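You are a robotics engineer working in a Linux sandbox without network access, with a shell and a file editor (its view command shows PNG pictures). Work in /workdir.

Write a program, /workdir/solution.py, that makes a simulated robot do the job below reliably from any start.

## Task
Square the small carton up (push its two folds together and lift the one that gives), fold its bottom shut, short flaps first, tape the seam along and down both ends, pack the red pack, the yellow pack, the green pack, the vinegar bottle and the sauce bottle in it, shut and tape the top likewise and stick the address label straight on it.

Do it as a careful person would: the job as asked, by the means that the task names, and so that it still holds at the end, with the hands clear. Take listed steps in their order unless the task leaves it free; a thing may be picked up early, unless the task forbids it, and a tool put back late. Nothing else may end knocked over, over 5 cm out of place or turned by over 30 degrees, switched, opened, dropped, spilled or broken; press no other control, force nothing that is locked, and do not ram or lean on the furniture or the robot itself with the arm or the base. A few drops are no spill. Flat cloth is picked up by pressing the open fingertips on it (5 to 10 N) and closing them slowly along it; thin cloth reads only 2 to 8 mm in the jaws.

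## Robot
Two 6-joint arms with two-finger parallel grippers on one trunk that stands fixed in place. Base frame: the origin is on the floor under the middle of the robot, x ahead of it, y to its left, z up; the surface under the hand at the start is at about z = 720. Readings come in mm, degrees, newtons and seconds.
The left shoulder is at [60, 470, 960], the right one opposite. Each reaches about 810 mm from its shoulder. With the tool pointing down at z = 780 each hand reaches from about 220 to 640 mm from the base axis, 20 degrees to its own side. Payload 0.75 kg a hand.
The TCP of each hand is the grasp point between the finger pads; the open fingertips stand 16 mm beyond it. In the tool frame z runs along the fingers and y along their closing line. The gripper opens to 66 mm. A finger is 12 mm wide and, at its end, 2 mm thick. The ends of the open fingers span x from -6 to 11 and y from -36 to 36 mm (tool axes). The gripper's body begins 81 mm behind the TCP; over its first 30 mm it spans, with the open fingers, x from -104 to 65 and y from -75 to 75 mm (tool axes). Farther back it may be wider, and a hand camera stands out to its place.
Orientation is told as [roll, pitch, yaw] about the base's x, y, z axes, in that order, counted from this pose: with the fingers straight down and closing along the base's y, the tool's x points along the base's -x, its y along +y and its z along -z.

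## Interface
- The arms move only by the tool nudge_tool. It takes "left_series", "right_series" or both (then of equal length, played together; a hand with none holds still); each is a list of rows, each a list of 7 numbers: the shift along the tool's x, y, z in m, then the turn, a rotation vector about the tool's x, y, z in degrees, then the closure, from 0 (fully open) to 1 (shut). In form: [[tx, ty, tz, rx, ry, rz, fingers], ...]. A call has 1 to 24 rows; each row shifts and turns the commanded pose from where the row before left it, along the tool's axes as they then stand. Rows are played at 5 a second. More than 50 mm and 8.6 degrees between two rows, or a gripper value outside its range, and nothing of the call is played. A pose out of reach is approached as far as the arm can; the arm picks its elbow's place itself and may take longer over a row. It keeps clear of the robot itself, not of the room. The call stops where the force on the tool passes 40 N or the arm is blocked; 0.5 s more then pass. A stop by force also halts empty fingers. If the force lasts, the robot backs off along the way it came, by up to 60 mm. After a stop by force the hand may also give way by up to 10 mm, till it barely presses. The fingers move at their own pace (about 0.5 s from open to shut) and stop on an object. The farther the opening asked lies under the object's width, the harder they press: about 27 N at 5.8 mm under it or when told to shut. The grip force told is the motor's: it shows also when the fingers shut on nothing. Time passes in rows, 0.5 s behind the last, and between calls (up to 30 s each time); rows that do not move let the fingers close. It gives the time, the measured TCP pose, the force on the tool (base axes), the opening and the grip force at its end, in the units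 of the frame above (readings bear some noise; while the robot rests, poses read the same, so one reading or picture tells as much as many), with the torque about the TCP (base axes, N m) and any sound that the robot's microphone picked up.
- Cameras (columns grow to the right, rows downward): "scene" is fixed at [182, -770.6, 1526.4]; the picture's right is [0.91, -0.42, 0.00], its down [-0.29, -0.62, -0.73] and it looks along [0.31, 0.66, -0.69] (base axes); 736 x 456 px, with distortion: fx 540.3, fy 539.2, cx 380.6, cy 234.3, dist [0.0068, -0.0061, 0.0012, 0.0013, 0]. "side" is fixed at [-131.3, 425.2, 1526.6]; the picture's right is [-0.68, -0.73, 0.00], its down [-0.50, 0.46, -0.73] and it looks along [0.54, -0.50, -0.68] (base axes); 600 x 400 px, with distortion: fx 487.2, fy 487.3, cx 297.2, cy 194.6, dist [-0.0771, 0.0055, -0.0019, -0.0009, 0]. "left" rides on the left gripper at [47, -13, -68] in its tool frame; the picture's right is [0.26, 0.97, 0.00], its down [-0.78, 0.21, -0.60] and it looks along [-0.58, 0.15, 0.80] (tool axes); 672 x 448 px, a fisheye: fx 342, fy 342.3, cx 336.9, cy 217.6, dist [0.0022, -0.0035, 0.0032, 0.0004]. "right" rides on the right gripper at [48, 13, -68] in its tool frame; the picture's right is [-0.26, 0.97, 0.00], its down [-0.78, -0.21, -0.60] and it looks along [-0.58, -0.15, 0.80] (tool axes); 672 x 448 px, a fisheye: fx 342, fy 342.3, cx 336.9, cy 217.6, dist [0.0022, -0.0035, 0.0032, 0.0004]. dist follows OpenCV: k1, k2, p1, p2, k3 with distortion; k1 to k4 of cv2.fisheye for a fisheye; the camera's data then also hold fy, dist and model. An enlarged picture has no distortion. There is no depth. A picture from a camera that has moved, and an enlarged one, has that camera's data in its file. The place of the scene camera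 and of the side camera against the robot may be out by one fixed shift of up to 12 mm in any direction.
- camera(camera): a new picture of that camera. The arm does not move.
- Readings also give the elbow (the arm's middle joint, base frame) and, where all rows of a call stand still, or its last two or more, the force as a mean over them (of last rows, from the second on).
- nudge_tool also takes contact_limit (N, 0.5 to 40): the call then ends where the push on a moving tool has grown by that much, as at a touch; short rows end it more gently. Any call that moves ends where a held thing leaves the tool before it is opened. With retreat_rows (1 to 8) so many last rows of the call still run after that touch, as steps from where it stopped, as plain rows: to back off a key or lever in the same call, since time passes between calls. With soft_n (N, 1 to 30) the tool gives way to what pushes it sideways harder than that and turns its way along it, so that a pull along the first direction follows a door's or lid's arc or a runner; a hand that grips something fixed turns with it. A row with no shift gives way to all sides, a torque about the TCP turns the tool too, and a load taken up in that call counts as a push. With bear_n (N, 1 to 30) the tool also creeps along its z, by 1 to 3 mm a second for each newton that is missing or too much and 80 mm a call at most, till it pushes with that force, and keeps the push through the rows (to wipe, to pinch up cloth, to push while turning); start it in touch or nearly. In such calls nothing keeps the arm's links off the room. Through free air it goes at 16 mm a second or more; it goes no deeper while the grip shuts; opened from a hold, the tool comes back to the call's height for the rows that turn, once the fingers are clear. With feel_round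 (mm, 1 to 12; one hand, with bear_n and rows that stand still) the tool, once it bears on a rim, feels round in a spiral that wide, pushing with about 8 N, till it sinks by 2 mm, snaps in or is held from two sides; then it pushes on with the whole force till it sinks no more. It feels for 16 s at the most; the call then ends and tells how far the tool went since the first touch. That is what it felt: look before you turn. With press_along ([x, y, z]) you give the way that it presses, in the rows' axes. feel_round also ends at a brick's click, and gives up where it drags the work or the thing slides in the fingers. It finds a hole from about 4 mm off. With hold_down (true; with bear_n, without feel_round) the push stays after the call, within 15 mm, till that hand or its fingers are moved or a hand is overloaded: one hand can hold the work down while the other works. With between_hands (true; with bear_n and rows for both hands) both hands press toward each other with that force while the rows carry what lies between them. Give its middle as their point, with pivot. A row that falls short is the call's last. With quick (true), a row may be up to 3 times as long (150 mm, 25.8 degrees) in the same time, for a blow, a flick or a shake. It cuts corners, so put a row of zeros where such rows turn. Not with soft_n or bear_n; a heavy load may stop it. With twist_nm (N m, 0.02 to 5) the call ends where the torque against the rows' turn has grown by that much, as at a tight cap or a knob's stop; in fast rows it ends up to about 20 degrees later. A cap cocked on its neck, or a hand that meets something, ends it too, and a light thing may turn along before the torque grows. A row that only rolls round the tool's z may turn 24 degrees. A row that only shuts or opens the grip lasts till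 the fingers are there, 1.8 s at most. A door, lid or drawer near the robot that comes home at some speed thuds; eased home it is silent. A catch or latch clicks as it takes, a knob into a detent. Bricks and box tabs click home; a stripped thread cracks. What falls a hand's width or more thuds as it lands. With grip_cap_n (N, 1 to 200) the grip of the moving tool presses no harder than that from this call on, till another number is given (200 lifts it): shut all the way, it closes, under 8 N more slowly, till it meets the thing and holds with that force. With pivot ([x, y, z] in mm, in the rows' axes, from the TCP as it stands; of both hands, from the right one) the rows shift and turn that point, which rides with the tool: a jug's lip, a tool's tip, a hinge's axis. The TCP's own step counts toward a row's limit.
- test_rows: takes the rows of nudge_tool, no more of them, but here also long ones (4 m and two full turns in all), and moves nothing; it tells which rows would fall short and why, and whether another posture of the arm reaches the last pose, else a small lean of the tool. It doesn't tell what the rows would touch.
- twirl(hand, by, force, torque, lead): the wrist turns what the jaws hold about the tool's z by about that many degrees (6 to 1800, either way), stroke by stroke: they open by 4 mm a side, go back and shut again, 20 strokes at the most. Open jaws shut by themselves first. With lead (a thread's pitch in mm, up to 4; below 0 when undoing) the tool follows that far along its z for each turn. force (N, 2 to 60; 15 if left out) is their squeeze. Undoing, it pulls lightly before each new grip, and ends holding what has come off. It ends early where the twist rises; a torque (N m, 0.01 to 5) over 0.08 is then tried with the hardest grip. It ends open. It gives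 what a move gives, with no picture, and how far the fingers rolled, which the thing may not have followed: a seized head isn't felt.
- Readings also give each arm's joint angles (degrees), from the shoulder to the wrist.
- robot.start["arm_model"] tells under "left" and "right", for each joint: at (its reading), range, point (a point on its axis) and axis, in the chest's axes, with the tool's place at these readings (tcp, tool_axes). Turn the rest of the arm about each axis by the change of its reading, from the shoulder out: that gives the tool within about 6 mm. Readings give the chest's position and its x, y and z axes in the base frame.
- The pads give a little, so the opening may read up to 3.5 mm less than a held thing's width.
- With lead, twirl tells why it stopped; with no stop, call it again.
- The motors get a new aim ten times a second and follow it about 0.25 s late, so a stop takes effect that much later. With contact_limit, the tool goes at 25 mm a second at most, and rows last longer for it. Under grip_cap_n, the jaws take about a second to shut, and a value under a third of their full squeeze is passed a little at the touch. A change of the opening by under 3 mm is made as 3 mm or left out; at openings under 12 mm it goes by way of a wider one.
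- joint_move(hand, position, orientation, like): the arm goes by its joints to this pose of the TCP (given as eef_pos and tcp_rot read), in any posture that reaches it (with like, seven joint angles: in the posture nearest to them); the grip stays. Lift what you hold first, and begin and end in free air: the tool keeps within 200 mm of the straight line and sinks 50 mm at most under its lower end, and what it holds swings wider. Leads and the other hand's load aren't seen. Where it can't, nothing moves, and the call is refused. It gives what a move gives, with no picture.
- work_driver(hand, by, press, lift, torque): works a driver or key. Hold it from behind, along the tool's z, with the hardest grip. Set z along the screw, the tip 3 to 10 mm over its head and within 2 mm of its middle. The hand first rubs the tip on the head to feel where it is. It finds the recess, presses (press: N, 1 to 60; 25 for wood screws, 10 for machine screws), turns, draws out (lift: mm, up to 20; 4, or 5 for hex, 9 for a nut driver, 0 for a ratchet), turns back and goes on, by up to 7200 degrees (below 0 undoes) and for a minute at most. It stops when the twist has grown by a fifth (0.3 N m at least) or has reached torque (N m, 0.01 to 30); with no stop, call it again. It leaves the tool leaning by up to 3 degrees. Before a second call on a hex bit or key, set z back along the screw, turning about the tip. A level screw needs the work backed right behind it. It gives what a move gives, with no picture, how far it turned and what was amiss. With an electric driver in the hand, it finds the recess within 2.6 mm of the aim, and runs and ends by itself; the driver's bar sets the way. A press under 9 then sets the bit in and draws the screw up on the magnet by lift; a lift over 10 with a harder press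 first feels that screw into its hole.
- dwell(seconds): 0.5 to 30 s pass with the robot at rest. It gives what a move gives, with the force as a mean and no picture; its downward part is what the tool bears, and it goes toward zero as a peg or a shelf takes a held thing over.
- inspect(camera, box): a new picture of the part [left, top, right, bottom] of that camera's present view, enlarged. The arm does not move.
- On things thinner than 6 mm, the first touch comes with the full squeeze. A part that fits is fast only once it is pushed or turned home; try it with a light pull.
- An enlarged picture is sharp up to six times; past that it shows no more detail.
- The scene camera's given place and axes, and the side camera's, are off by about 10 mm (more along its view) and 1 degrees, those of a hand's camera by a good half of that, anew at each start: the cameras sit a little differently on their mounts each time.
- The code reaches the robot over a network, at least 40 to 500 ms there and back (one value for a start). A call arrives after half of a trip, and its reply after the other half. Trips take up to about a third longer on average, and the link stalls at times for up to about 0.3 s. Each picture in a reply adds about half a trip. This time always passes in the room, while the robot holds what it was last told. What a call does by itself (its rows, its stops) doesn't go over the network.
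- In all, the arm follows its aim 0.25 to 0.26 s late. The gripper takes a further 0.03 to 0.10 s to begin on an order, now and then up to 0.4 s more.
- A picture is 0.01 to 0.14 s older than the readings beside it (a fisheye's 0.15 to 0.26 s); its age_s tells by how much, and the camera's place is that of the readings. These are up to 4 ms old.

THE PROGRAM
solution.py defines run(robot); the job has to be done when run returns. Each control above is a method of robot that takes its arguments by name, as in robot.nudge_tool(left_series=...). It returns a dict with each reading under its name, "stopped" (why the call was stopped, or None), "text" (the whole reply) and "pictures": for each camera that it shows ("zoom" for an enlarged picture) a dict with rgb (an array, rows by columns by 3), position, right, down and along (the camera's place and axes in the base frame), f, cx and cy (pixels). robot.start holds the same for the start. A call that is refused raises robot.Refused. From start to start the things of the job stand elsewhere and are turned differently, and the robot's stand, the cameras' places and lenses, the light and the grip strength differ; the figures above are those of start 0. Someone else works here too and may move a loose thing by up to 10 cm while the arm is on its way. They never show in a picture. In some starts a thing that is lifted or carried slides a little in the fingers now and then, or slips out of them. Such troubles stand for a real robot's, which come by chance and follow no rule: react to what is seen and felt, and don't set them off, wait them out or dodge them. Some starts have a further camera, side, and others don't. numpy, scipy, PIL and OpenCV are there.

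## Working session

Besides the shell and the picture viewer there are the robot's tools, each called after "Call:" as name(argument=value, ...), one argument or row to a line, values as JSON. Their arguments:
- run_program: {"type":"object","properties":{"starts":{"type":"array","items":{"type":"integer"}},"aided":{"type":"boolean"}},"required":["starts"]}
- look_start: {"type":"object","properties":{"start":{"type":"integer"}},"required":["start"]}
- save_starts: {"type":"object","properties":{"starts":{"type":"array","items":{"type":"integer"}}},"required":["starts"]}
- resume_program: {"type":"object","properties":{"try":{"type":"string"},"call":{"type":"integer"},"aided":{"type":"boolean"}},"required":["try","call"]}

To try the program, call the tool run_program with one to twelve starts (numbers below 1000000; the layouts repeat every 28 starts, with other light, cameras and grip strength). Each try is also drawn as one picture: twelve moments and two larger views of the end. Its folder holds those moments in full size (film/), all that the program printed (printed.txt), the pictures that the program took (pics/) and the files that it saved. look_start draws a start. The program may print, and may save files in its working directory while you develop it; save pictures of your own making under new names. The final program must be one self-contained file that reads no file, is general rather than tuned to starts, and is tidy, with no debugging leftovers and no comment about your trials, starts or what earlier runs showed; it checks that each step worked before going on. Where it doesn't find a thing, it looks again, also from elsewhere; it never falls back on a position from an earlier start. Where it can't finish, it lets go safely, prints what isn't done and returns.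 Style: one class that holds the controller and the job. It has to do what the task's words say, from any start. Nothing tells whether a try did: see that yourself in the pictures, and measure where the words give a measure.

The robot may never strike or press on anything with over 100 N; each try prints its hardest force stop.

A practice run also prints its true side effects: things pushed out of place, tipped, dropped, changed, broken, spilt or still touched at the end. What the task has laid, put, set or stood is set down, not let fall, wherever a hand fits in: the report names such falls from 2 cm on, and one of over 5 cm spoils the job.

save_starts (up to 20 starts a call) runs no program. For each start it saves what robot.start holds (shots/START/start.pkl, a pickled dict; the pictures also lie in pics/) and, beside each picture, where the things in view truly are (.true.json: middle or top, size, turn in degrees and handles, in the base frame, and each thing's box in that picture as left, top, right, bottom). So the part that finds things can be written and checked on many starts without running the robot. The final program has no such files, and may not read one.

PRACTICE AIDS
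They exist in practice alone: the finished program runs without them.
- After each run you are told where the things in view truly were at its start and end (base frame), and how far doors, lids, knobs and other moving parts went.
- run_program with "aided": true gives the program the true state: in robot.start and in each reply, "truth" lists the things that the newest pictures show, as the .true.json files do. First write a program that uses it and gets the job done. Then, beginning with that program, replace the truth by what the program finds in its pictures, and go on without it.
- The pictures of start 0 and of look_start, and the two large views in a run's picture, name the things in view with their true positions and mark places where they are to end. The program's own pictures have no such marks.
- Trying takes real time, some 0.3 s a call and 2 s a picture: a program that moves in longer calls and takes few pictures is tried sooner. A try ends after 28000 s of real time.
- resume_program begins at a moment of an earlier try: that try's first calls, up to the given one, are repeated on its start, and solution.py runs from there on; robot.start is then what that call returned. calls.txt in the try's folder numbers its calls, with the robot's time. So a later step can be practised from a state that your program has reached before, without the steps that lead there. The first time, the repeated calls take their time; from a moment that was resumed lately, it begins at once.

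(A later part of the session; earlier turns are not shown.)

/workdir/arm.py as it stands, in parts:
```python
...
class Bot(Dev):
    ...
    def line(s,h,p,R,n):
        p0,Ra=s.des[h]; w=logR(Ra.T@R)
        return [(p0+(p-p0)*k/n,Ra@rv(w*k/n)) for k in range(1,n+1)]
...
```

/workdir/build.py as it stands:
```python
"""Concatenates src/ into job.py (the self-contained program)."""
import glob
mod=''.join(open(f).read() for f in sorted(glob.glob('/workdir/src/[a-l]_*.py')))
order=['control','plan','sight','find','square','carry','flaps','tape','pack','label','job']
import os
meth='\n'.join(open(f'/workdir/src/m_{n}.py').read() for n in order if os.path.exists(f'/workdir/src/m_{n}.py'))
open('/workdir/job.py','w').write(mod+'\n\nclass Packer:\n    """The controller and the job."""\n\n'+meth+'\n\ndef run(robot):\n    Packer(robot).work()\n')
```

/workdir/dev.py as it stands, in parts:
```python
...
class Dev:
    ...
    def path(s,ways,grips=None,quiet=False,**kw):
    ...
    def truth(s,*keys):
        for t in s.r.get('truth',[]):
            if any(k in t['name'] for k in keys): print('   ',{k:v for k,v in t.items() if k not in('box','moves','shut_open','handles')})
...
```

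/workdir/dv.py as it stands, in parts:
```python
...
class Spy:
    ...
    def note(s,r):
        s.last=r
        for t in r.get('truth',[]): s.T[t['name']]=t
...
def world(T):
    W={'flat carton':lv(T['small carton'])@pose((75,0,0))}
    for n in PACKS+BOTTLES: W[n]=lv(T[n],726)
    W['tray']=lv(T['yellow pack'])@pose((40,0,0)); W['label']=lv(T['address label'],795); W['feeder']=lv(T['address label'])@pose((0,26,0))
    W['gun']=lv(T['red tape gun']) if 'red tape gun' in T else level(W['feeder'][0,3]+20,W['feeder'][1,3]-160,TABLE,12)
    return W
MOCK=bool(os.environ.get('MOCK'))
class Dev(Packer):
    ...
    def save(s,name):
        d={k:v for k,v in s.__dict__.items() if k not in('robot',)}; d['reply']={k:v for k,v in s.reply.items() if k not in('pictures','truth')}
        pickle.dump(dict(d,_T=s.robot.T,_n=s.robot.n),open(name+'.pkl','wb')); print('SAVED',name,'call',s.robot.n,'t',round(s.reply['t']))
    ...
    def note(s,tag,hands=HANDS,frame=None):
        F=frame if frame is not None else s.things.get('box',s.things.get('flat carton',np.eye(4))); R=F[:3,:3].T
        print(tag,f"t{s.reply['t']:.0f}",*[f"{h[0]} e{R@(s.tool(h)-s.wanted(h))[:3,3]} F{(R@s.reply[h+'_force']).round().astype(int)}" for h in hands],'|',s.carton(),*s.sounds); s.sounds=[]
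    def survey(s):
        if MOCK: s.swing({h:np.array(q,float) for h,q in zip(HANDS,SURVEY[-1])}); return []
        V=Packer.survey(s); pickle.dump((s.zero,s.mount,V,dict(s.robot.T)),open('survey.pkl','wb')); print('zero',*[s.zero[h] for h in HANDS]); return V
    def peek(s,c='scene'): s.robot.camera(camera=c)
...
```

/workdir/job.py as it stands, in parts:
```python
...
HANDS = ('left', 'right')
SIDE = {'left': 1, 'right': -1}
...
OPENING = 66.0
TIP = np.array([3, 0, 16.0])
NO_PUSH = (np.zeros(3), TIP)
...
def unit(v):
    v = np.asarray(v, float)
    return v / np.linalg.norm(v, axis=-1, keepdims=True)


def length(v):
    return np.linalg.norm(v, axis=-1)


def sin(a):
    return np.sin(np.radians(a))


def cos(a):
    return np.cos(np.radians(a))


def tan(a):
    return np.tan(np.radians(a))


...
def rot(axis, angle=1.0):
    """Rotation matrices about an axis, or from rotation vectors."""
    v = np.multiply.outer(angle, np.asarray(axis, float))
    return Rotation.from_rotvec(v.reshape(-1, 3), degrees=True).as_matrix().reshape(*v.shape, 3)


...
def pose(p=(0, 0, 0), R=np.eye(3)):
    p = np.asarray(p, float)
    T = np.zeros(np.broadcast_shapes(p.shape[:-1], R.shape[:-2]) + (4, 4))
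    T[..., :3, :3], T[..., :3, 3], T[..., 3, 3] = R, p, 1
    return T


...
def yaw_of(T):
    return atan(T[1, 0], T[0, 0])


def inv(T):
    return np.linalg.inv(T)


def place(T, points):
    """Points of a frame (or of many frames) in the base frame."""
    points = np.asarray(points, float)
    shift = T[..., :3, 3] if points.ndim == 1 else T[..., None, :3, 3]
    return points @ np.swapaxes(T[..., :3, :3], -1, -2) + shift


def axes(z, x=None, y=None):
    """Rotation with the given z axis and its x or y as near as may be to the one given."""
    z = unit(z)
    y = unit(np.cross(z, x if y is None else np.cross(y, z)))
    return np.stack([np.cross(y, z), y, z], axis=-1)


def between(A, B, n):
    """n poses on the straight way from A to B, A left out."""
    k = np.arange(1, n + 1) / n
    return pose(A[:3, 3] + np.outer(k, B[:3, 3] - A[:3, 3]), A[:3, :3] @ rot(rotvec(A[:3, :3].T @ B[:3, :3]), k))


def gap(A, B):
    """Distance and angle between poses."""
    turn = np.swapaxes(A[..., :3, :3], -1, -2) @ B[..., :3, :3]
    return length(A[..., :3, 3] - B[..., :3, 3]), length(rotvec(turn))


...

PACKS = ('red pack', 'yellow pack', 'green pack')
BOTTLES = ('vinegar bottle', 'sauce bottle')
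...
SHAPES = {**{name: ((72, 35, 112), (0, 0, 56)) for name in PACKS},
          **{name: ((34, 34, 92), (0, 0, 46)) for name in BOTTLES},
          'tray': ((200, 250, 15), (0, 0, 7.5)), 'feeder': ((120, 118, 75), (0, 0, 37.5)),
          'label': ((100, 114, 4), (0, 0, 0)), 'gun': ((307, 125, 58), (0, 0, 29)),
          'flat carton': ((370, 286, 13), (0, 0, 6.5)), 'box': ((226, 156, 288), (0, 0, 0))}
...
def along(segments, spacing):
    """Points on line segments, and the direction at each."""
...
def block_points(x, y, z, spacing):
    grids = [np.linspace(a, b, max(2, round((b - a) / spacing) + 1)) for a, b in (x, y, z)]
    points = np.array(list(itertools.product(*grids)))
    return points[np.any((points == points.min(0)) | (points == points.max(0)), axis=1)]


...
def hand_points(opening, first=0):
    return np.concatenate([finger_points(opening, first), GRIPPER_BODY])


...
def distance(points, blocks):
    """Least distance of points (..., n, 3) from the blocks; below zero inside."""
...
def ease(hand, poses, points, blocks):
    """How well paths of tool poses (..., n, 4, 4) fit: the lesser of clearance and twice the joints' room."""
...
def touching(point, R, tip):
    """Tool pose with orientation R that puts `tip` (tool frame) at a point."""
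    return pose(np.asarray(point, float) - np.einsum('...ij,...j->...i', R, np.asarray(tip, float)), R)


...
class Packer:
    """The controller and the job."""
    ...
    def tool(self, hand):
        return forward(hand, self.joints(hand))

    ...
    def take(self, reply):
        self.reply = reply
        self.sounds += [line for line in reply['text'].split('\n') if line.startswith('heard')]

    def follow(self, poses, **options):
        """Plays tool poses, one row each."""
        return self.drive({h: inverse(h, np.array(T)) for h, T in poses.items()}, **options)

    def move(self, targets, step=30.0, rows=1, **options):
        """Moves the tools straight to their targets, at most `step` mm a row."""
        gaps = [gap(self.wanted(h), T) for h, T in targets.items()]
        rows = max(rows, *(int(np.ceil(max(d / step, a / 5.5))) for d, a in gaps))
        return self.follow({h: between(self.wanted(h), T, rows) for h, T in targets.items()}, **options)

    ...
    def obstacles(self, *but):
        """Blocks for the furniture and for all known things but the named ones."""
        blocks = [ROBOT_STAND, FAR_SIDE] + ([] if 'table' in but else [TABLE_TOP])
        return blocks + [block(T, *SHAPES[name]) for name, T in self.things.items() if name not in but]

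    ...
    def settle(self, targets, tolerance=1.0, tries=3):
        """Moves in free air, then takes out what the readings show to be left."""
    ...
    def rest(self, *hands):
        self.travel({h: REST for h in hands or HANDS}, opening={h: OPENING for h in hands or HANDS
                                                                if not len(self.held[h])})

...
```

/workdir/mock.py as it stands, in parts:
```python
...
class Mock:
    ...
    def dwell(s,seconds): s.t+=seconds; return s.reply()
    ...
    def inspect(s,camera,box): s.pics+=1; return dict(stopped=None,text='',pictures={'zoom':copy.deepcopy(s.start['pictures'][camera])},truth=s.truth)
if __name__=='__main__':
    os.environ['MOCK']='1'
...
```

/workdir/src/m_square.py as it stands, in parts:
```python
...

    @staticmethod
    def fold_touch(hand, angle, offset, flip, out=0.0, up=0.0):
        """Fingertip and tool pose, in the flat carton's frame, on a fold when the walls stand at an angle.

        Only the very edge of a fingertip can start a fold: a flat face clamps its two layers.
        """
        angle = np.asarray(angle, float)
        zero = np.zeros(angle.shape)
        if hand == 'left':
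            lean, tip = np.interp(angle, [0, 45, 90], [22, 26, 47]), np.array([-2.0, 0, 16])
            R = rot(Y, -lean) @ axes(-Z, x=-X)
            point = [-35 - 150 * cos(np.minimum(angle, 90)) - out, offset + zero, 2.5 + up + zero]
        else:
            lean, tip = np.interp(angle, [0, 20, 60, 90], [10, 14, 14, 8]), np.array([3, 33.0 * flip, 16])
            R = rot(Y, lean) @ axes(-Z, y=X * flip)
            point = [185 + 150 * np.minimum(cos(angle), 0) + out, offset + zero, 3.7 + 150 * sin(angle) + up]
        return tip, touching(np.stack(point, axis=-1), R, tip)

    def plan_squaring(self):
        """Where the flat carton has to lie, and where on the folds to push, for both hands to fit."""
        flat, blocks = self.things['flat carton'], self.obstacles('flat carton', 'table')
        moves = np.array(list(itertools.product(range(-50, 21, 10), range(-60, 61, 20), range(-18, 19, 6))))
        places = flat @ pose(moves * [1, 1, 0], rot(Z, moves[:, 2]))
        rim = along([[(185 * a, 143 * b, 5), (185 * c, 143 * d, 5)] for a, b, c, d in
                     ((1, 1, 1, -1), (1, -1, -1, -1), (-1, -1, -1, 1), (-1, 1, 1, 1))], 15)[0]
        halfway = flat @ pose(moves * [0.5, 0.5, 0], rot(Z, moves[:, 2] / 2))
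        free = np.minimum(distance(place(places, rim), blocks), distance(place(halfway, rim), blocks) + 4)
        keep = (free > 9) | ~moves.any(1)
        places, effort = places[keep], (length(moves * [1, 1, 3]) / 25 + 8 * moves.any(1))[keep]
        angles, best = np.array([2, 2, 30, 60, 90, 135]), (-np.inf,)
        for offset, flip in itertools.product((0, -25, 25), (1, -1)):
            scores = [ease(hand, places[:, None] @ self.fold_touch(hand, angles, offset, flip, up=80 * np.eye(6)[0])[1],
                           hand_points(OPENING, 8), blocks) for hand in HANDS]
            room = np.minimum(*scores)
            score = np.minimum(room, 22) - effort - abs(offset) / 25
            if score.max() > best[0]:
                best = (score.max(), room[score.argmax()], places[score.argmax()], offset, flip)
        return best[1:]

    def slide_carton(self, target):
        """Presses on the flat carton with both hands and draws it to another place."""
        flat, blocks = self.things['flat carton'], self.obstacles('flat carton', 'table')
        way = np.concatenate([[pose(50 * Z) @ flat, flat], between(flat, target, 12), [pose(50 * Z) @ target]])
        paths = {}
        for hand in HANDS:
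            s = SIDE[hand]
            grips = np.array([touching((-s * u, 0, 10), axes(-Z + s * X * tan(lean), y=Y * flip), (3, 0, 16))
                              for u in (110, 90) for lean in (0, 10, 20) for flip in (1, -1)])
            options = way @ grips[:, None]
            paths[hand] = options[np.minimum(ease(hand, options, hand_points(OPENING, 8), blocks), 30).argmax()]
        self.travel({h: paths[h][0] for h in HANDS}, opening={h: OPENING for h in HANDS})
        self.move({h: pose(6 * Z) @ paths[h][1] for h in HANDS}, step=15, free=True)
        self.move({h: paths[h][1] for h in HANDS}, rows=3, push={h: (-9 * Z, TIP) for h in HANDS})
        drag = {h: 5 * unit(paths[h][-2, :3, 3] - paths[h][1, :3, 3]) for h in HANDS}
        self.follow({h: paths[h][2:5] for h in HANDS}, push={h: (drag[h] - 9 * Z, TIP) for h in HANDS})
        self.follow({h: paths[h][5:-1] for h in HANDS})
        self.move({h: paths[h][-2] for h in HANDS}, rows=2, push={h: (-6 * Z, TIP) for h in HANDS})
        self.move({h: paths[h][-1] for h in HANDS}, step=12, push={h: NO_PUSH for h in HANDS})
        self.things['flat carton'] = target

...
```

```bash
cd /workdir
python - <<'E'
import re
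s=open('/workdir/src/m_square.py').read()
a=s.index('    @staticmethod\n    def fold_touch'); b=s.index('    def slide_carton')
new='''    @staticmethod
    def fold_touch(hand, style, angle, out=0.0, up=0.0):
        """Fingertip and tool pose, in the flat carton's frame, on a fold when the walls stand at an angle.

        Only a fingertip's very edge can start a fold, since a flat face clamps its two layers. The left
        hand backs the lower layer with a corner, turned aside so that its other finger clears the rising wall.
        """
        offset, side = style
        angle = np.asarray(angle, float)
        zero = np.zeros(angle.shape)
        if hand == 'left':
            turn, lean, back = (np.interp(angle, [0, 22, 45, 65, 90], v) for v in
                                ([55, 55, 78, 85, 85], [30, 30, 22, 15, 12], [0, 0, 14, 30, 46]))
            tip = np.array([-2, -33.0 * side, 16])
            R = rot(Y, -back) @ rot(Z, side * turn) @ rot(Y, -lean) @ axes(-Z, y=X * side)
            point = [-35 - 150 * cos(np.minimum(angle, 90)) - out, offset + zero, 1 + 10 * sin(back) + up]
        else:
            lean, tip = np.interp(angle, [0, 20, 60, 90], [10, 14, 14, 8]), np.array([3, 33.0 * side, 16])
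            R = rot(Y, lean) @ axes(-Z, y=X * side)
            point = [185 + 150 * np.minimum(cos(angle), 0) + out, offset + zero, 3.7 + 150 * sin(angle) + up]
        return tip, touching(np.stack(point, axis=-1), R, tip)

    @staticmethod
    def top_presses(hand):
        """Ways for a hand to press on the flat carton from above."""
        s = SIDE[hand]
        return np.array([touching((-s * u, w, 10), axes(-Z + s * X * tan(lean) + Y * tan(back), y=Y * flip), (3, 0, 16))
                         for u, w in ((100, 0), (70, -40)) for lean, back in ((0, 0), (18, 0), (18, 10))
                         for flip in (1, -1)])

    def plan_squaring(self):
        """Where the flat carton has to lie, and how each hand is to touch its fold, for both hands to fit."""
        flat, blocks = self.things['flat carton'], self.obstacles('flat carton', 'table')
        moves = np.array(list(itertools.product(range(-60, 21, 20), range(-60, 61, 20), range(-18, 19, 6))))
        places = flat @ pose(moves * [1, 1, 0], rot(Z, moves[:, 2]))
        halfway = flat @ pose(moves * [0.5, 0.5, 0], rot(Z, moves[:, 2] / 2))
        rim = block_points((-185, 185), (-143, 143), (5, 6), 15)
        free = np.minimum(distance(place(places, rim), blocks), distance(place(halfway, rim), blocks) + 4)
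        keep = (free > 9) | ~moves.any(1)
        places, effort = places[keep], (length(moves * [1, 1, 3]) / 25 + 6 * moves.any(1))[keep]
        angles, best = np.array([2, 2, 22, 45, 65, 90, 135]), (-np.inf,)
        for offset in (0, -25, 25, -45, 45):
            scores = np.array([[ease(hand, places[:, None] @ self.fold_touch(hand, (offset, side), angles,
                                                                             up=80 * np.eye(7)[0])[1],
                                     hand_points(OPENING, 8), blocks) for side in (1, -1)] for hand in HANDS])
            room = scores.max(1).min(0)
            score = np.minimum(room, 20) - effort - abs(offset) / 15
            k = score.argmax()
            if score[k] > best[0]:
                best = (score[k], room[k], places[k], {h: (offset, 1 - 2 * s[:, k].argmax()) for h, s in zip(HANDS, scores)})
        return best[1:]

'''
s=s[:a]+new+s[b:]
s=s.replace('''            s = SIDE[hand]
            grips = np.array([touching((-s * u, 0, 10), axes(-Z + s * X * tan(lean), y=Y * flip), (3, 0, 16))
                              for u in (110, 90) for lean in (0, 10, 20) for flip in (1, -1)])
            options = way @ grips[:, None]
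''','''            options = way @ self.top_presses(hand)[:, None]
''')
open('/workdir/src/m_square.py','w').write(s)
E
python build.py; cat > /tmp/t1.py <<'E'
import sys; sys.path.insert(0,'/workdir'); sys.path.insert(0,'/workdir/tools')
from dv import *; import mock, layout
for side in (1,-1):
  for th in (2,22,45,65,88):
    tip,T=Packer.fold_touch('left',(0,side),th); P=place(T,hand_points(66)); A=place(T,tip)*[1,1,0]+[0,0,3.4]
    n=np.array([-sin(th),0,cos(th)]); r=np.array([cos(th),0,sin(th)]); d=(P-A)@n-3.3; m=((P-A)@r>12)&((P-A)@r<165)
    print(side,th,'tool x',T[:3,0].round(2),'z',T[:3,2].round(2),'wall room',d[m].min().round(1),'lowest',P[:,2].min().round(1),'out',(A-P)[P[:,2]<125,0].max().round())
for s in range(28):
    p=Packer(mock.Mock(s)); p.things=world(layout.truth(s)); t=time.time(); room,F,st=p.plan_squaring(); D=inv(p.things['flat carton'])@F
    way=np.array([pose(50*Z)@p.things['flat carton'],p.things['flat carton'],F,pose(50*Z)@F])
    e=[ease(h,way@p.top_presses(h)[:,None],hand_points(66,8),p.obstacles('flat carton','table')).max().round() for h in HANDS]
    print(s,round(room),D[:2,3],round(yaw_of(D)),[(int(a),int(b)) for a,b in st.values()],e,round(time.time()-t,1))
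E
python /tmp/t1.py
```

```text
1 2 tool x [-0.8  0.6  0. ] z [ 0.3  0.4 -0.9] wall room 26.1 lowest 0.2 out 84.0
1 22 tool x [-0.8  0.6  0. ] z [ 0.3  0.4 -0.9] wall room 12.5 lowest 0.2 out 84.0
1 45 tool x [-0.9  0.2 -0.2] z [ 0.3  0.4 -0.9] wall room 10.8 lowest 0.2 out 97.0
1 65 tool x [-0.9  0.1 -0.5] z [ 0.5  0.3 -0.8] wall room 8.0 lowest 0.1 out 118.0
1 88 tool x [-0.7  0.1 -0.7] z [ 0.7  0.2 -0.7] wall room 2.5 lowest 0.0 out 167.0
-1 2 tool x [-0.8 -0.6  0. ] z [ 0.3 -0.4 -0.9] wall room 26.1 lowest 0.2 out 84.0
-1 22 tool x [-0.8 -0.6  0. ] z [ 0.3 -0.4 -0.9] wall room 12.5 lowest 0.2 out 84.0
-1 45 tool x [-0.9 -0.2 -0.2] z [ 0.3 -0.4 -0.9] wall room 10.8 lowest 0.2 out 97.0
-1 65 tool x [-0.9 -0.1 -0.5] z [ 0.5 -0.3 -0.8] wall room 8.0 lowest 0.1 out 118.0
-1 88 tool x [-0.7 -0.1 -0.7] z [ 0.7 -0.2 -0.7] wall room 2.5 lowest 0.0 out 167.0
0 14 [-20. -60.] -6 [(-45, 1), (-45, -1)] [np.float64(10.0), np.float64(62.0)] 2.5
1 20 [-20. -20.] -18 [(0, -1), (0, 1)] [np.float64(44.0), np.float64(52.0)] 5.4
2 22 [  0. -40.] -6 [(0, -1), (0, -1)] [np.float64(34.0), np.float64(55.0)] 2.3
3 23 [-40. -20.] -12 [(0, -1), (0, 1)] [np.float64(37.0), np.float64(62.0)] 5.5
4 26 [  0. -40.] -6 [(-25, -1), (-25, -1)] [np.float64(43.0), np.float64(62.0)] 2.8
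5 13 [-20.  60.] 6 [(25, 1), (25, -1)] [np.float64(37.0), np.float64(60.0)] 2.2
6 20 [-20.  20.] -6 [(0, -1), (0, -1)] [np.float64(38.0), np.float64(52.0)] 6.2
7 20 [-40.  20.] 0 [(0, -1), (0, -1)] [np.float64(42.0), np.float64(57.0)] 2.2
8 3 [  0. -40.] 0 [(-45, 1), (-45, -1)] [np.float64(4.0), np.float64(42.0)] 1.1
9 21 [0. 0.] -12 [(0, -1), (0, 1)] [np.float64(49.0), np.float64(47.0)] 3.0
10 20 [-40. -60.] -18 [(0, -1), (0, -1)] [np.float64(34.0), np.float64(60.0)] 2.4
11 12 [-20. -60.] -6 [(-45, -1), (-45, -1)] [np.float64(22.0), np.float64(52.0)] 1.7
12 20 [-40.  40.] 12 [(0, 1), (0, -1)] [np.float64(8.0), np.float64(54.0)] 2.5
13 25 [0. 0.] 0 [(-45, -1), (-45, 1)] [np.float64(54.0), np.float64(55.0)] 5.7
14 21 [-0.  0.] 0 [(0, -1), (0, -1)] [np.float64(51.0), np.float64(56.0)] 2.4
15 24 [-40.  60.] 12 [(0, -1), (0, -1)] [np.float64(31.0), np.float64(36.0)] 3.7
16 23 [0. 0.] 0 [(-25, -1), (-25, -1)] [np.float64(35.0), np.float64(52.0)] 4.2
17 21 [-40. -60.] -18 [(0, -1), (0, -1)] [np.float64(45.0), np.float64(50.0)] 3.1
18 14 [0. 0.] 0 [(0, 1), (0, -1)] [np.float64(29.0), np.float64(59.0)] 3.7
19 22 [ 20. -40.] 0 [(0, -1), (0, -1)] [np.float64(44.0), np.float64(52.0)] 1.4
20 24 [-20. -60.] -6 [(-25, -1), (-25, -1)] [np.float64(28.0), np.float64(64.0)] 4.8
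21 20 [  0. -60.] 18 [(-45, -1), (-45, -1)] [np.float64(-14.0), np.float64(56.0)] 1.5
22 17 [-40. -60.] -6 [(-45, -1), (-45, -1)] [np.float64(-198.0), np.float64(50.0)] 2.0
23 16 [-40. -60.] 18 [(0, 1), (0, -1)] [np.float64(-198.0), np.float64(62.0)] 1.5
24 19 [-20. -60.] -12 [(0, -1), (0, 1)] [np.float64(43.0), np.float64(53.0)] 2.7
25 31 [0. 0.] 0 [(-25, -1), (-25, 1)] [np.float64(59.0), np.float64(50.0)] 2.1
26 15 [0. 0.] 0 [(-45, -1), (-45, -1)] [np.float64(16.0), np.float64(54.0)] 2.0
27 22 [-20. -60.] -6 [(0, -1), (0, -1)] [np.float64(25.0), np.float64(50.0)] 3.0
```

```bash
cd /workdir; cat > tools/topview.py <<'E'
import sys; sys.path.insert(0,'/workdir'); sys.path.insert(0,'/workdir/tools')
from dv import *; import layout
COL={'red pack':(0,0,220),'yellow pack':(0,200,220),'green pack':(0,160,0),'flat carton':(40,90,150),'box':(40,90,150),'gun':(160,0,160)}
def draw(W,title='',k=.3,extra=()):
    im=np.full((int(620*k),int(1300*k),3),255,np.uint8); px=lambda P:np.c_[(620-P[:,1])*k,(760-P[:,0])*k].round().astype(np.int32)
    for n,T in list(W.items())+list(extra):
        a,b,_=np.array(SHAPES[n][0])/2; cv2.polylines(im,[px(place(T,[(a,b,0),(a,-b,0),(-a,-b,0),(-a,b,0)]))],True,COL.get(n,(90,90,90)),1,cv2.LINE_AA)
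    for s in(1,-1): cv2.circle(im,tuple(px(np.array([[60,470*s,0]]))[0].tolist()),int(560*k),(200,200,200),1)
    cv2.line(im,(0,int(585*k)),(999,int(585*k)),(0,0,0),1); cv2.putText(im,title,(3,14),0,.5,(0,0,0)); return cv2.copyMakeBorder(im,1,1,1,1,0)
def sheet(ims,cols=4,name='/workdir/view/m.png'):
    ims=ims+[ims[0]*0]*(-len(ims)%cols); cv2.imwrite(name,np.vstack([np.hstack(ims[i:i+cols]) for i in range(0,len(ims),cols)]))
if __name__=='__main__': sheet([draw(world(layout.truth(s)),str(s)) for s in range(28)])
E
python tools/topview.py
```

```text
(no output)
```

View /workdir/view/m.png

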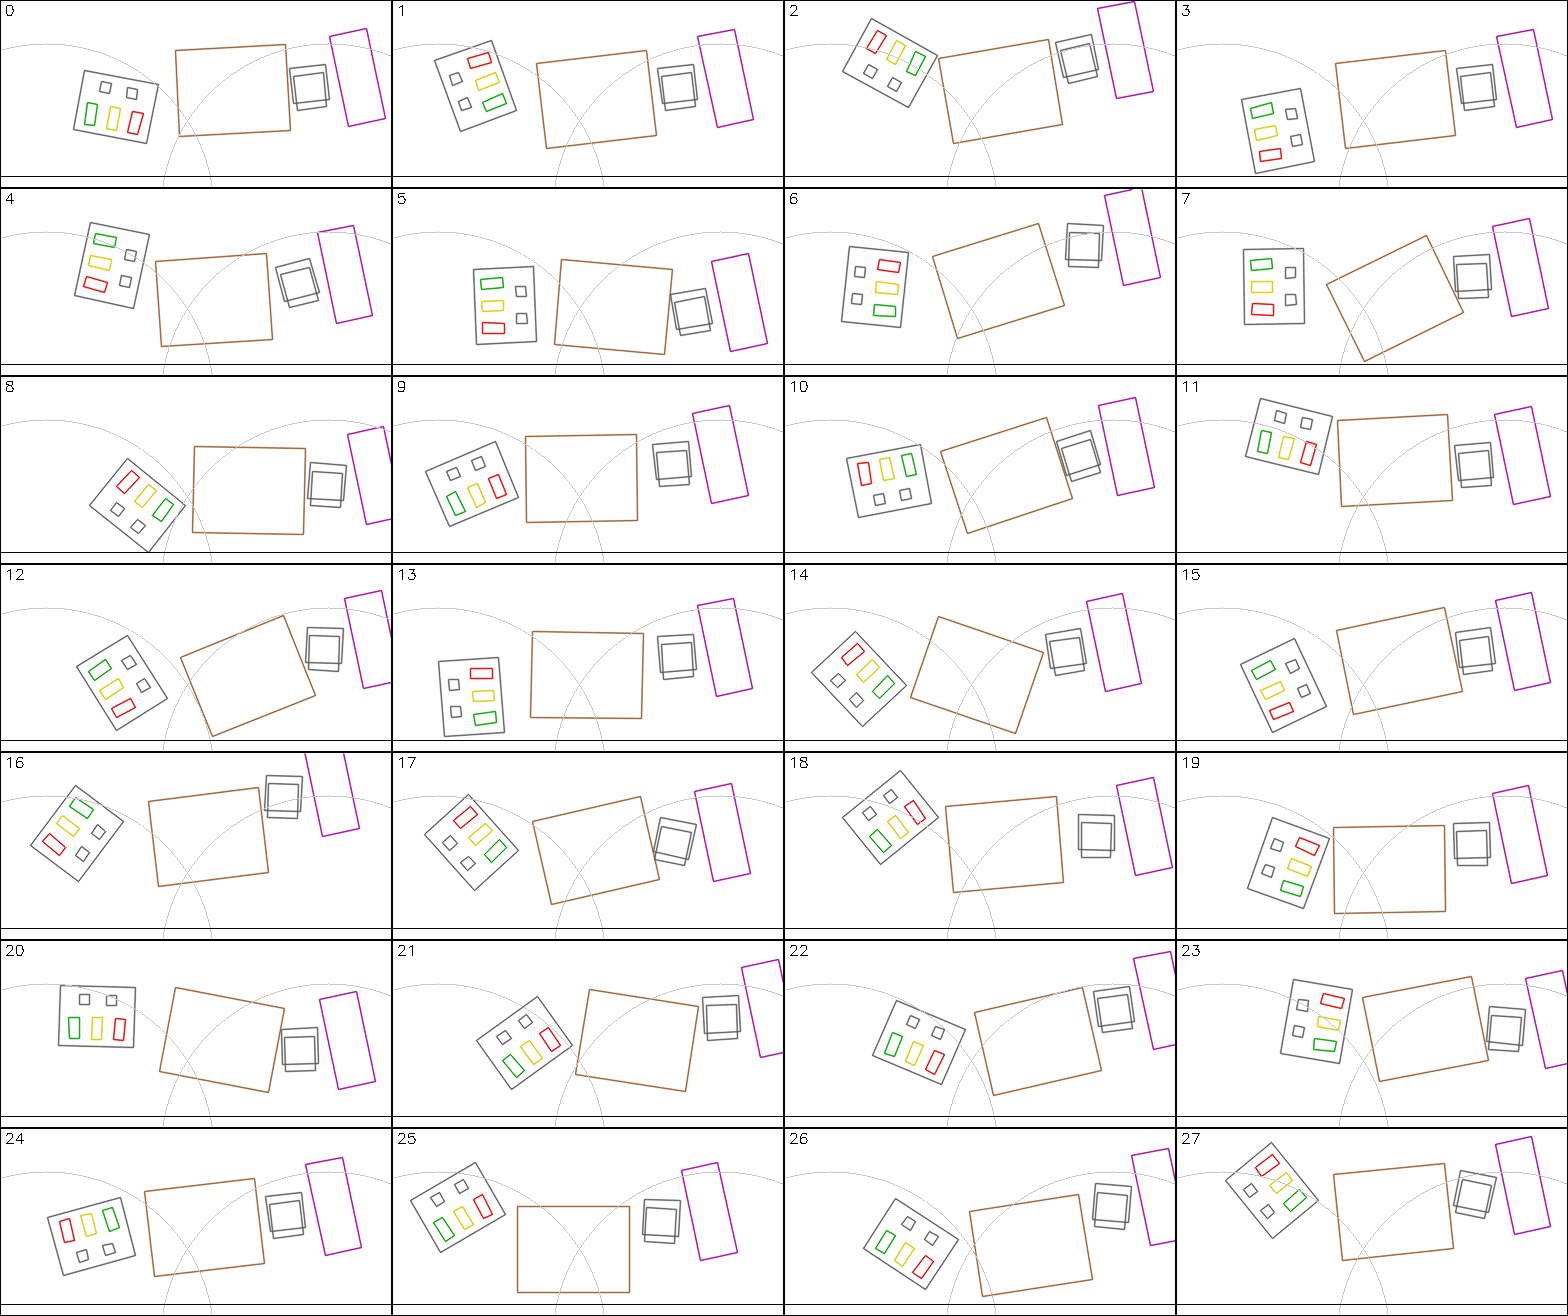

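```bash
cd /workdir; cat > src/m_square.py <<'E'
    # ------------------------------------------------------------------ squaring up

    @staticmethod
    def fold_touch(hand, style, angle, out=0.0, up=0.0):
        """Fingertip and tool pose, in the flat carton's frame, on a fold when the walls stand at an angle.

        Only a fingertip's very edge can start a fold, since a flat face clamps its two layers. The left
        hand backs the lower layer with a corner, turned aside so that its other finger clears the rising wall.
        The style is the place along the folds, the left fold's travel, and which way round the hand is.
        """
        offset, travel, side = style
        angle = np.asarray(angle, float)
        zero = np.zeros(angle.shape)
        start = travel * (1 - cos(np.minimum(angle, 90))) - 185
        if hand == 'left':
            turn, lean, back = (np.interp(angle, [0, 22, 45, 65, 90], v) for v in
                                ([55, 55, 78, 85, 85], [30, 30, 22, 15, 12], [0, 0, 14, 30, 48]))
            tip = np.array([-2, -33.0 * side, 16])
            R = rot(Y, -back) @ rot(Z, side * turn) @ rot(Y, -lean) @ axes(-Z, y=X * side)
            point = [start - out, offset + zero, 1 + 10 * sin(back) + up]
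        else:
            lean, tip = np.interp(angle, [0, 20, 60, 90], [10, 14, 14, 8]), np.array([3, 33.0 * side, 16])
            R = rot(Y, lean) @ axes(-Z, y=X * side)
            point = [start + 220 + 150 * cos(angle) + out, offset + zero, 3.7 + 150 * sin(angle) + up]
        return tip, touching(np.stack(point, axis=-1), R, tip)

    def plan_squaring(self):
        """Where the flat carton has to lie, and how each hand is to touch its fold, for both hands to fit."""
        flat, blocks = self.things['flat carton'], self.obstacles('flat carton', 'table')
        moves = np.array(list(itertools.product(range(-80, 21, 20), range(-80, 61, 20), range(-18, 19, 6))))
        places = flat @ pose(moves * [1, 1, 0], rot(Z, moves[:, 2]))
        halfway = flat @ pose(moves * [0.5, 0.5, 0], rot(Z, moves[:, 2] / 2))
        rim = block_points((-185, 185), (-143, 143), (5, 6), 20)
        free = np.minimum(distance(place(places, rim), blocks), distance(place(halfway, rim), blocks) + 4)
        effort = length(moves * [1, 1, 3]) / 25 + 6 * moves.any(1)
        angles, best = np.array([2, 2, 22, 45, 65, 90, 135]), (-np.inf,)
        for travel, offset in itertools.product((150, 110, 75), (0, -25, 25, -45, 45)):
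            cost = effort + abs(offset) / 12 + (150 - travel) / 40
            worth = np.flatnonzero(((free > 9) | ~moves.any(1)) & (20 - cost > best[0]))
            room = distance(place(places[worth], along([[(travel - 295, w, 106) for w in (-143, 143)]], 20)[0]), blocks)
            sides = {}
            for hand in HANDS:
                paths = [self.fold_touch(hand, (offset, travel, side), angles, up=80 * np.eye(7)[0])[1] for side in (1, -1)]
                scores = ease(hand, places[worth, None, None] @ paths, hand_points(OPENING, 8), blocks)
                room, sides[hand] = np.minimum(room, scores.max(1)), 1 - 2 * scores.argmax(1)
            for k, score in enumerate(np.minimum(room, 20) - cost[worth]):
                if score > best[0]:
                    best = (score, room[k], places[worth[k]], {h: (offset, travel, sides[h][k]) for h in HANDS})
        return best[1:]

    def slide_carton(self, target):
        """Presses on the flat carton with both hands and draws it to another place."""
        flat, blocks = self.things['flat carton'], self.obstacles('flat carton', 'table')
        way = np.concatenate([[pose(50 * Z) @ flat, flat], between(flat, target, 12), [pose(50 * Z) @ target]])
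        paths = {}
        for hand in HANDS:
            s = SIDE[hand]
            presses = [touching((-s * u, w, 10), axes(-Z + s * X * tan(lean), y=Y * flip), TIP) for lean in (0, 18, 32)
                       for u, w in ((100, 0), (130, -30), (70, -30), (130, -90)) for flip in (1, -1)]
            options = way @ np.array(presses)[:, None]
            paths[hand] = options[np.minimum(ease(hand, options, hand_points(OPENING, 8), blocks), 25).argmax()]
        self.travel({h: paths[h][0] for h in HANDS}, opening={h: OPENING for h in HANDS})
        self.move({h: pose(6 * Z) @ paths[h][1] for h in HANDS}, step=15, free=True)
        self.move({h: paths[h][1] for h in HANDS}, rows=3, push={h: (-9 * Z, TIP) for h in HANDS})
        drag = {h: 5 * unit(paths[h][-2, :3, 3] - paths[h][1, :3, 3]) for h in HANDS}
        self.follow({h: paths[h][2:5] for h in HANDS}, push={h: (drag[h] - 9 * Z, TIP) for h in HANDS})
        self.follow({h: paths[h][5:-1] for h in HANDS})
        self.move({h: paths[h][-2] for h in HANDS}, rows=2, push={h: (-6 * Z, TIP) for h in HANDS})
        self.move({h: paths[h][-1] for h in HANDS}, step=12, push={h: NO_PUSH for h in HANDS})
        self.things['flat carton'] = target

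    def open_sleeve(self, styles, height):
        """Pushes the folds together, lifts the right one and works the creases. False if it stays flat."""
        flat = self.things['flat carton']
        u, tips, level_of = flat[:3, 0], {h: self.fold_touch(h, styles[h], 0)[0] for h in HANDS}, {}

        def at(angle, out=0.0, up=0.0, hands=HANDS):
            return {h: flat @ self.fold_touch(h, styles[h], angle, out, up + level_of.get(h, 0))[1] for h in hands}

        def squeeze(force):
            return {h: (SIDE[h] * force * u - 2 * Z * (h == 'left'), tips[h]) for h in HANDS}

        def tip(hand):
            return place(inv(flat) @ self.tool(hand), tips[hand])

        self.travel(at(2, 9, 80), opening={h: OPENING for h in HANDS})
        self.settle(at(2, 9, 25))
        self.settle(at(2, 9, 6))
        self.move({**at(2, 9, -5, ['left']), **at(2, 9, -13, ['right'])}, step=4)
        level_of = {'left': tip('left')[2] - 1, 'right': tip('right')[2] + height}
        print(level_of)
        self.move(at(2, 9, 7), free=True)
        self.settle({**at(2, 7, 1.5, ['left']), **at(2, 7, 0, ['right'])}, tolerance=0.7)
        self.move(at(2), rows=4, push=squeeze(2))
        self.note('touch')
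        self.move(at(2), rows=3, push=squeeze(10))
        self.note(2)
        self.move(at(8), rows=4)
        self.move(at(8), rows=4, push=squeeze(26))
        self.note(8)
        for angle, force in ((15, 26), (24, 22), (34, 15)):
            self.move(at(angle), rows=5, push=squeeze(force))
            self.note(angle)
            if not -15 < length(tip('right') - tip('left')) - 220 - 150 * cos(angle) < 15:
                self.move(at(4, 9, 60), rows=8, step=8, push={h: NO_PUSH for h in HANDS})
                return False
        for angle, force in ((46, 9), (60, 5), (74, 3), (88, 2)):
            self.move(at(angle), rows=5, step=8, push=squeeze(force))
            self.note(angle)
        self.move(at(88, 0, -6, ['right']), rows=4, push={'right': (-2 * u - 7 * Z, tips['right'])})
        self.move(at(88, 25, 20, ['left']), step=12, push={'left': NO_PUSH})
        self.move(at(60, 10, 190, ['left']))
        self.move(at(60, 60, 230, ['left']))
        self.follow(at(np.linspace(92, 137, 14), 0, -2, ['right']), push={'right': (-u - 3 * Z, tips['right'])})
        self.note(135)
        self.take(self.robot.dwell(seconds=9))
        self.follow(at(np.arange(135, 89, -5), 5, 4, ['right']), push={'right': NO_PUSH})
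        self.move(at(90, 22, 14, ['right']), step=10)
        self.move(at(90, 22, 70, ['right']))
        del self.things['flat carton']
        self.things['box'] = flat @ pose((styles['left'][1] - 75, 0, 76.6), rot(X, -90))
        return True
E
python build.py; cat > /tmp/t1.py <<'E'
import sys; sys.path.insert(0,'/workdir'); sys.path.insert(0,'/workdir/tools')
from dv import *; import mock, layout
for s in range(28):
    p=Packer(mock.Mock(s)); p.things=world(layout.truth(s)); t=time.time(); room,F,st=p.plan_squaring(); D=inv(p.things['flat carton'])@F
    print(s,round(room),D[:2,3],round(yaw_of(D)),*[int(x) for x in st['left']],int(st['right'][2]),round(time.time()-t,1))
E
python /tmp/t1.py
cat > solution.py <<'E'
import sys; sys.path.insert(0,'/workdir')
from dv import *
@guard
def run(robot):
    p=Dev(robot); p.survey(); p.things=world(p.robot.T); p.save('s0')
    t=time.time(); room,F,st=p.plan_squaring(); D=inv(p.things['flat carton'])@F; print('plan',round(room),D[:2,3],round(yaw_of(D)),st,round(time.time()-t,1))
    if gap(D,np.eye(4))[0]>1 or abs(yaw_of(D))>1:
        p.slide_carton(F); p.peek(); p.note('slid')
        if not MOCK: G=world(p.robot.T)['flat carton']; print('slide error',(inv(F)@G)[:2,3],yaw_of(inv(F)@G)); p.things['flat carton']=G
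    p.save('s1'); print(p.open_sleeve(st,0)); p.rest(); p.peek(); p.note('end'); p.save('s2')
E
python mock.py 8 21 22 23 12 0 2>&1 | grep -E "^start|Trouble|Error"
```

```text
0 23 [-20. -80.] 0 -45 150 -1 -1 4.8
1 20 [-20. -20.] -18 0 150 -1 1 1.6
2 22 [  0. -40.] -6 0 150 -1 -1 0.8
3 23 [-40. -20.] -12 0 150 -1 1 1.6
4 26 [  0. -40.] -6 -25 150 -1 -1 1.8
5 11 [-20.  60.] 12 0 150 1 -1 4.7
6 20 [-20.  20.] -6 0 150 -1 -1 1.7
7 20 [-40.  20.] 0 0 150 -1 -1 0.9
8 10 [-40.  60.] 18 25 110 -1 -1 1.7
9 21 [0. 0.] -12 0 150 -1 1 1.2
10 20 [-40. -60.] -18 0 150 -1 -1 1.2
11 27 [-20. -80.] -6 -45 150 -1 -1 3.7
12 21 [-40.  60.] 0 0 150 -1 -1 1.0
13 25 [0. 0.] 0 -45 150 -1 1 1.6
14 21 [-0.  0.] 0 0 150 -1 -1 1.0
15 24 [-40.  60.] 12 0 150 -1 -1 1.5
16 23 [0. 0.] 0 -25 150 -1 -1 1.5
17 21 [-40. -60.] -18 0 150 -1 -1 1.6
18 14 [0. 0.] 0 0 150 1 -1 1.5
19 22 [ 20. -40.] 0 0 150 -1 -1 1.0
20 24 [-40.  60.] 18 0 110 1 -1 5.0
21 17 [ 20. -60.] 6 0 110 1 -1 3.1
22 20 [-40. -40.] -6 0 110 -1 -1 2.4
23 15 [-40. -60.] 12 0 150 -1 -1 4.9
24 19 [-20. -60.] -12 0 150 -1 1 2.0
25 31 [0. 0.] 0 -25 150 -1 1 0.8
26 26 [0. 0.] 0 -25 110 -1 -1 1.3
27 22 [-20. -60.] -6 0 150 -1 -1 1.3
start 8 calls 32 pics 2 t 47
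start 21 calls 32 pics 2 t 47
start 22 calls 32 pics 2 t 45
start 23 calls 31 pics 2 t 46
start 12 calls 31 pics 2 t 44
start 0 calls 31 pics 2 t 44
```

Call:
run_program(
  starts=[13,8],
  aided=true,
)

```text
start 13: the program ran to its end; ended at 121 s after 70 calls; force stops 1, the hardest at 40 N; side effects: none; picture: runs/064_start13/film.png
truly, at the start (base frame, mm): small carton middle [396.0, 50.0, 722.0], turned -91.0 degrees; red pack middle [400.0, 326.0, 782.0], turned 91.0 degrees; small carton inside top [334.0, 52.0, 798.0], turned -91.0 degrees; yellow pack middle [325.0, 320.0, 782.0], turned 94.0 degrees; green pack middle [250.0, 314.0, 782.0], turned 97.0 degrees; vinegar bottle middle [363.0, 418.0, 772.0], turned 94.0 degrees; sauce bottle middle [273.0, 411.0, 772.0], turned 94.0 degrees; address label middle [442.0, -327.0, 795.0], turned -86.0 degrees; small carton front bottom flap middle [289.0, 53.0, 722.0], turned to 0.0 degrees (shut 90.0, open 0.0); small carton left bottom flap middle [294.0, 88.0, 728.0], turned to 0.0 degrees (shut 90.0, open 0.0); small carton back bottom flap middle [286.0, -97.0, 731.0], turned to 0.0 degrees (shut 90.0, open 0.0); small carton left wall middle [396.0, 85.0, 728.0], turned to 2.0 degrees (shut 90.0, open 0.0); small carton back wall middle [392.0, -100.0, 731.0], turned to 178.0 degrees (shut 90.0, open 0.0); small carton right bottom flap middle [289.0, -132.0, 724.0], turned to -0.0 degrees (shut 90.0, open 0.0); sampler tray middle [322.0, 360.0, 727.0], turned 94.0 degrees; small carton right wall middle [391.0, -135.0, 724.0], turned to 2.0 degrees (shut 90.0, open 0.0)
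truly, at the end (base frame, mm): small carton middle [394.0, -99.0, 722.0], turned -91.0 degrees; red pack middle [400.0, 326.0, 782.0], turned 91.0 degrees; small carton inside top [332.0, -98.0, 798.0], turned -91.0 degrees; yellow pack middle [325.0, 320.0, 782.0], turned 94.0 degrees; green pack middle [250.0, 314.0, 782.0], turned 97.0 degrees; vinegar bottle middle [363.0, 418.0, 772.0], turned 94.0 degrees; sauce bottle middle [273.0, 411.0, 772.0], turned 94.0 degrees; address label middle [442.0, -327.0, 795.0], turned -86.0 degrees; small carton right bottom flap middle [290.0, -207.0, 799.0], turned to -0.0 degrees (shut 90.0, open 0.0); small carton right wall middle [392.0, -209.0, 799.0], turned to 91.6 degrees (shut 90.0, open 0.0); small carton back bottom flap middle [288.0, -93.0, 875.0], turned to 0.0 degrees (shut 90.0, open 0.0); small carton back wall middle [394.0, -95.0, 875.0], turned to 88.4 degrees (shut 90.0, open 0.0); sampler tray middle [322.0, 360.0, 727.0], turned 94.0 degrees; label feeder middle [468.0, -325.0, 757.0], turned -86.0 degrees; small carton right top flap middle [495.0, -210.0, 799.0], turned to -0.0 degrees (shut 90.0, open 0.0); small carton back top flap middle [501.0, -97.0, 875.0], turned to 0.0 degrees (shut 90.0, open 0.0)
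truly, parts that move: small carton front bottom flap turns from 90 (shut) to 0 (open) degrees: 0 at the start, 0 to 1 on the way, 1 at the end; small carton left bottom flap turns from 90 (shut) to 0 (open) degrees: 0 at the start, 0 to 2.3 on the way, 1.3 at the end; small carton back bottom flap turns from 90 (shut) to 0 (open) degrees: 0 at the start, 0 to 0 on the way, 0 at the end; small carton left wall turns from 90 (shut) to 0 (open) degrees: 2 at the start, 2 to 135 on the way, 91.6 at the end; small carton back wall turns from 90 (shut) to 0 (open) degrees: 178 at the start, 45 to 178 on the way, 88.4 at the end; small carton right bottom flap turns from 90 (shut) to 0 (open) degrees: -0 at the start, -0 to -0 on the way, -0 at the end; small carton right wall turns from 90 (shut) to 0 (open) degrees: 2 at the start, 2 to 135 on the way, 91.6 at the end; small carton back top flap turns from 90 (shut) to 0 (open) degrees: 0 at the start, 0 to 0 on the way, 0 at the end

start 8: the program ran to its end; ended at 159 s after 80 calls; force stops 0; side effects: none; picture: runs/064_start8/film.png
truly, at the start (base frame, mm): small carton middle [384.0, -130.0, 722.0], turned -91.0 degrees; red pack middle [413.0, 198.0, 782.0], turned 138.0 degrees; small carton inside top [322.0, -129.0, 798.0], turned -91.0 degrees; yellow pack middle [365.0, 140.0, 782.0], turned 141.0 degrees; green pack middle [318.0, 81.0, 782.0], turned 144.0 degrees; vinegar bottle middle [320.0, 234.0, 772.0], turned 141.0 degrees; sauce bottle middle [263.0, 165.0, 772.0], turned 141.0 degrees; address label middle [387.0, -463.0, 795.0], turned -94.0 degrees; sampler tray middle [334.0, 165.0, 727.0], turned 141.0 degrees; small carton back wall middle [383.0, -280.0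, 731.0], turned to 178.0 degrees (shut 90.0, open 0.0); small carton back bottom flap middle [276.0, -278.0, 731.0], turned to 0.0 degrees (shut 90.0, open 0.0); small carton left wall middle [385.0, -95.0, 728.0], turned to 2.0 degrees (shut 90.0, open 0.0); small carton front bottom flap middle [278.0, -129.0, 722.0], turned to 0.0 degrees (shut 90.0, open 0.0); small carton right bottom flap middle [280.0, -314.0, 724.0], turned to -0.0 degrees (shut 90.0, open 0.0); small carton back top flap middle [489.0, -281.0, 731.0], turned to 0.0 degrees (shut 90.0, open 0.0); small carton left bottom flap middle [282.0, -93.0, 728.0], turned to 0.0 degrees (shut 90.0, open 0.0)
truly, at the end (base frame, mm): small carton middle [451.0, -209.0, 722.0], turned -79.0 degrees; red pack middle [413.0, 198.0, 782.0], turned 138.0 degrees; small carton inside top [390.0, -221.0, 798.0], turned -79.0 degrees; yellow pack middle [365.0, 140.0, 782.0], turned 141.0 degrees; green pack middle [318.0, 81.0, 782.0], turned 144.0 degrees; vinegar bottle middle [320.0, 234.0, 772.0], turned 141.0 degrees; sauce bottle middle [263.0, 165.0, 772.0], turned 141.0 degrees; address label middle [387.0, -463.0, 795.0], turned -94.0 degrees; small carton back bottom flap middle [346.0, -224.0, 875.0], turned to 0.0 degrees (shut 90.0, open 0.0); small carton back wall middle [450.0, -204.0, 875.0], turned to 88.3 degrees (shut 90.0, open 0.0); small carton right bottom flap middle [371.0, -336.0, 799.0], turned to 0.0 degrees (shut 90.0, open 0.0); small carton right wall middle [471.0, -317.0, 799.0], turned to 91.7 degrees (shut 90.0, open 0.0); label feeder middle [413.0, -465.0, 757.0], turned -94.0 degrees; small carton back top flap middle [555.0, -185.0, 876.0], turned to -1.1 degrees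 (shut 90.0, open 0.0); small carton left bottom flap middle [329.0, -116.0, 799.0], turned to 0.4 degrees (shut 90.0, open 0.0); bench scale tare button middle [474.0, 429.0, 747.0], slid to -0.0 (shut 0.0, open 2.0)
truly, parts that move: small carton back wall turns from 90 (shut) to 0 (open) degrees: 178 at the start, 45 to 178 on the way, 88.3 at the end; small carton back bottom flap turns from 90 (shut) to 0 (open) degrees: 0 at the start, 0 to 0 on the way, 0 at the end; small carton left wall turns from 90 (shut) to 0 (open) degrees: 2 at the start, 2 to 135 on the way, 91.7 at the end; small carton front bottom flap turns from 90 (shut) to 0 (open) degrees: 0 at the start, 0 to 0.1 on the way, -0 at the end; small carton right bottom flap turns from 90 (shut) to 0 (open) degrees: -0 at the start, -0 to -0 on the way, 0 at the end; small carton back top flap turns from 90 (shut) to 0 (open) degrees: 0 at the start, -2.3 to 0 on the way, -1.1 at the end; small carton left bottom flap turns from 90 (shut) to 0 (open) degrees: 0 at the start, 0 to 0.4 on the way, 0.4 at the end; bench scale tare button slides from 0 (shut) to 2 (open) mm: -0 at the start, -0 to -0 on the way, -0 at the end
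```

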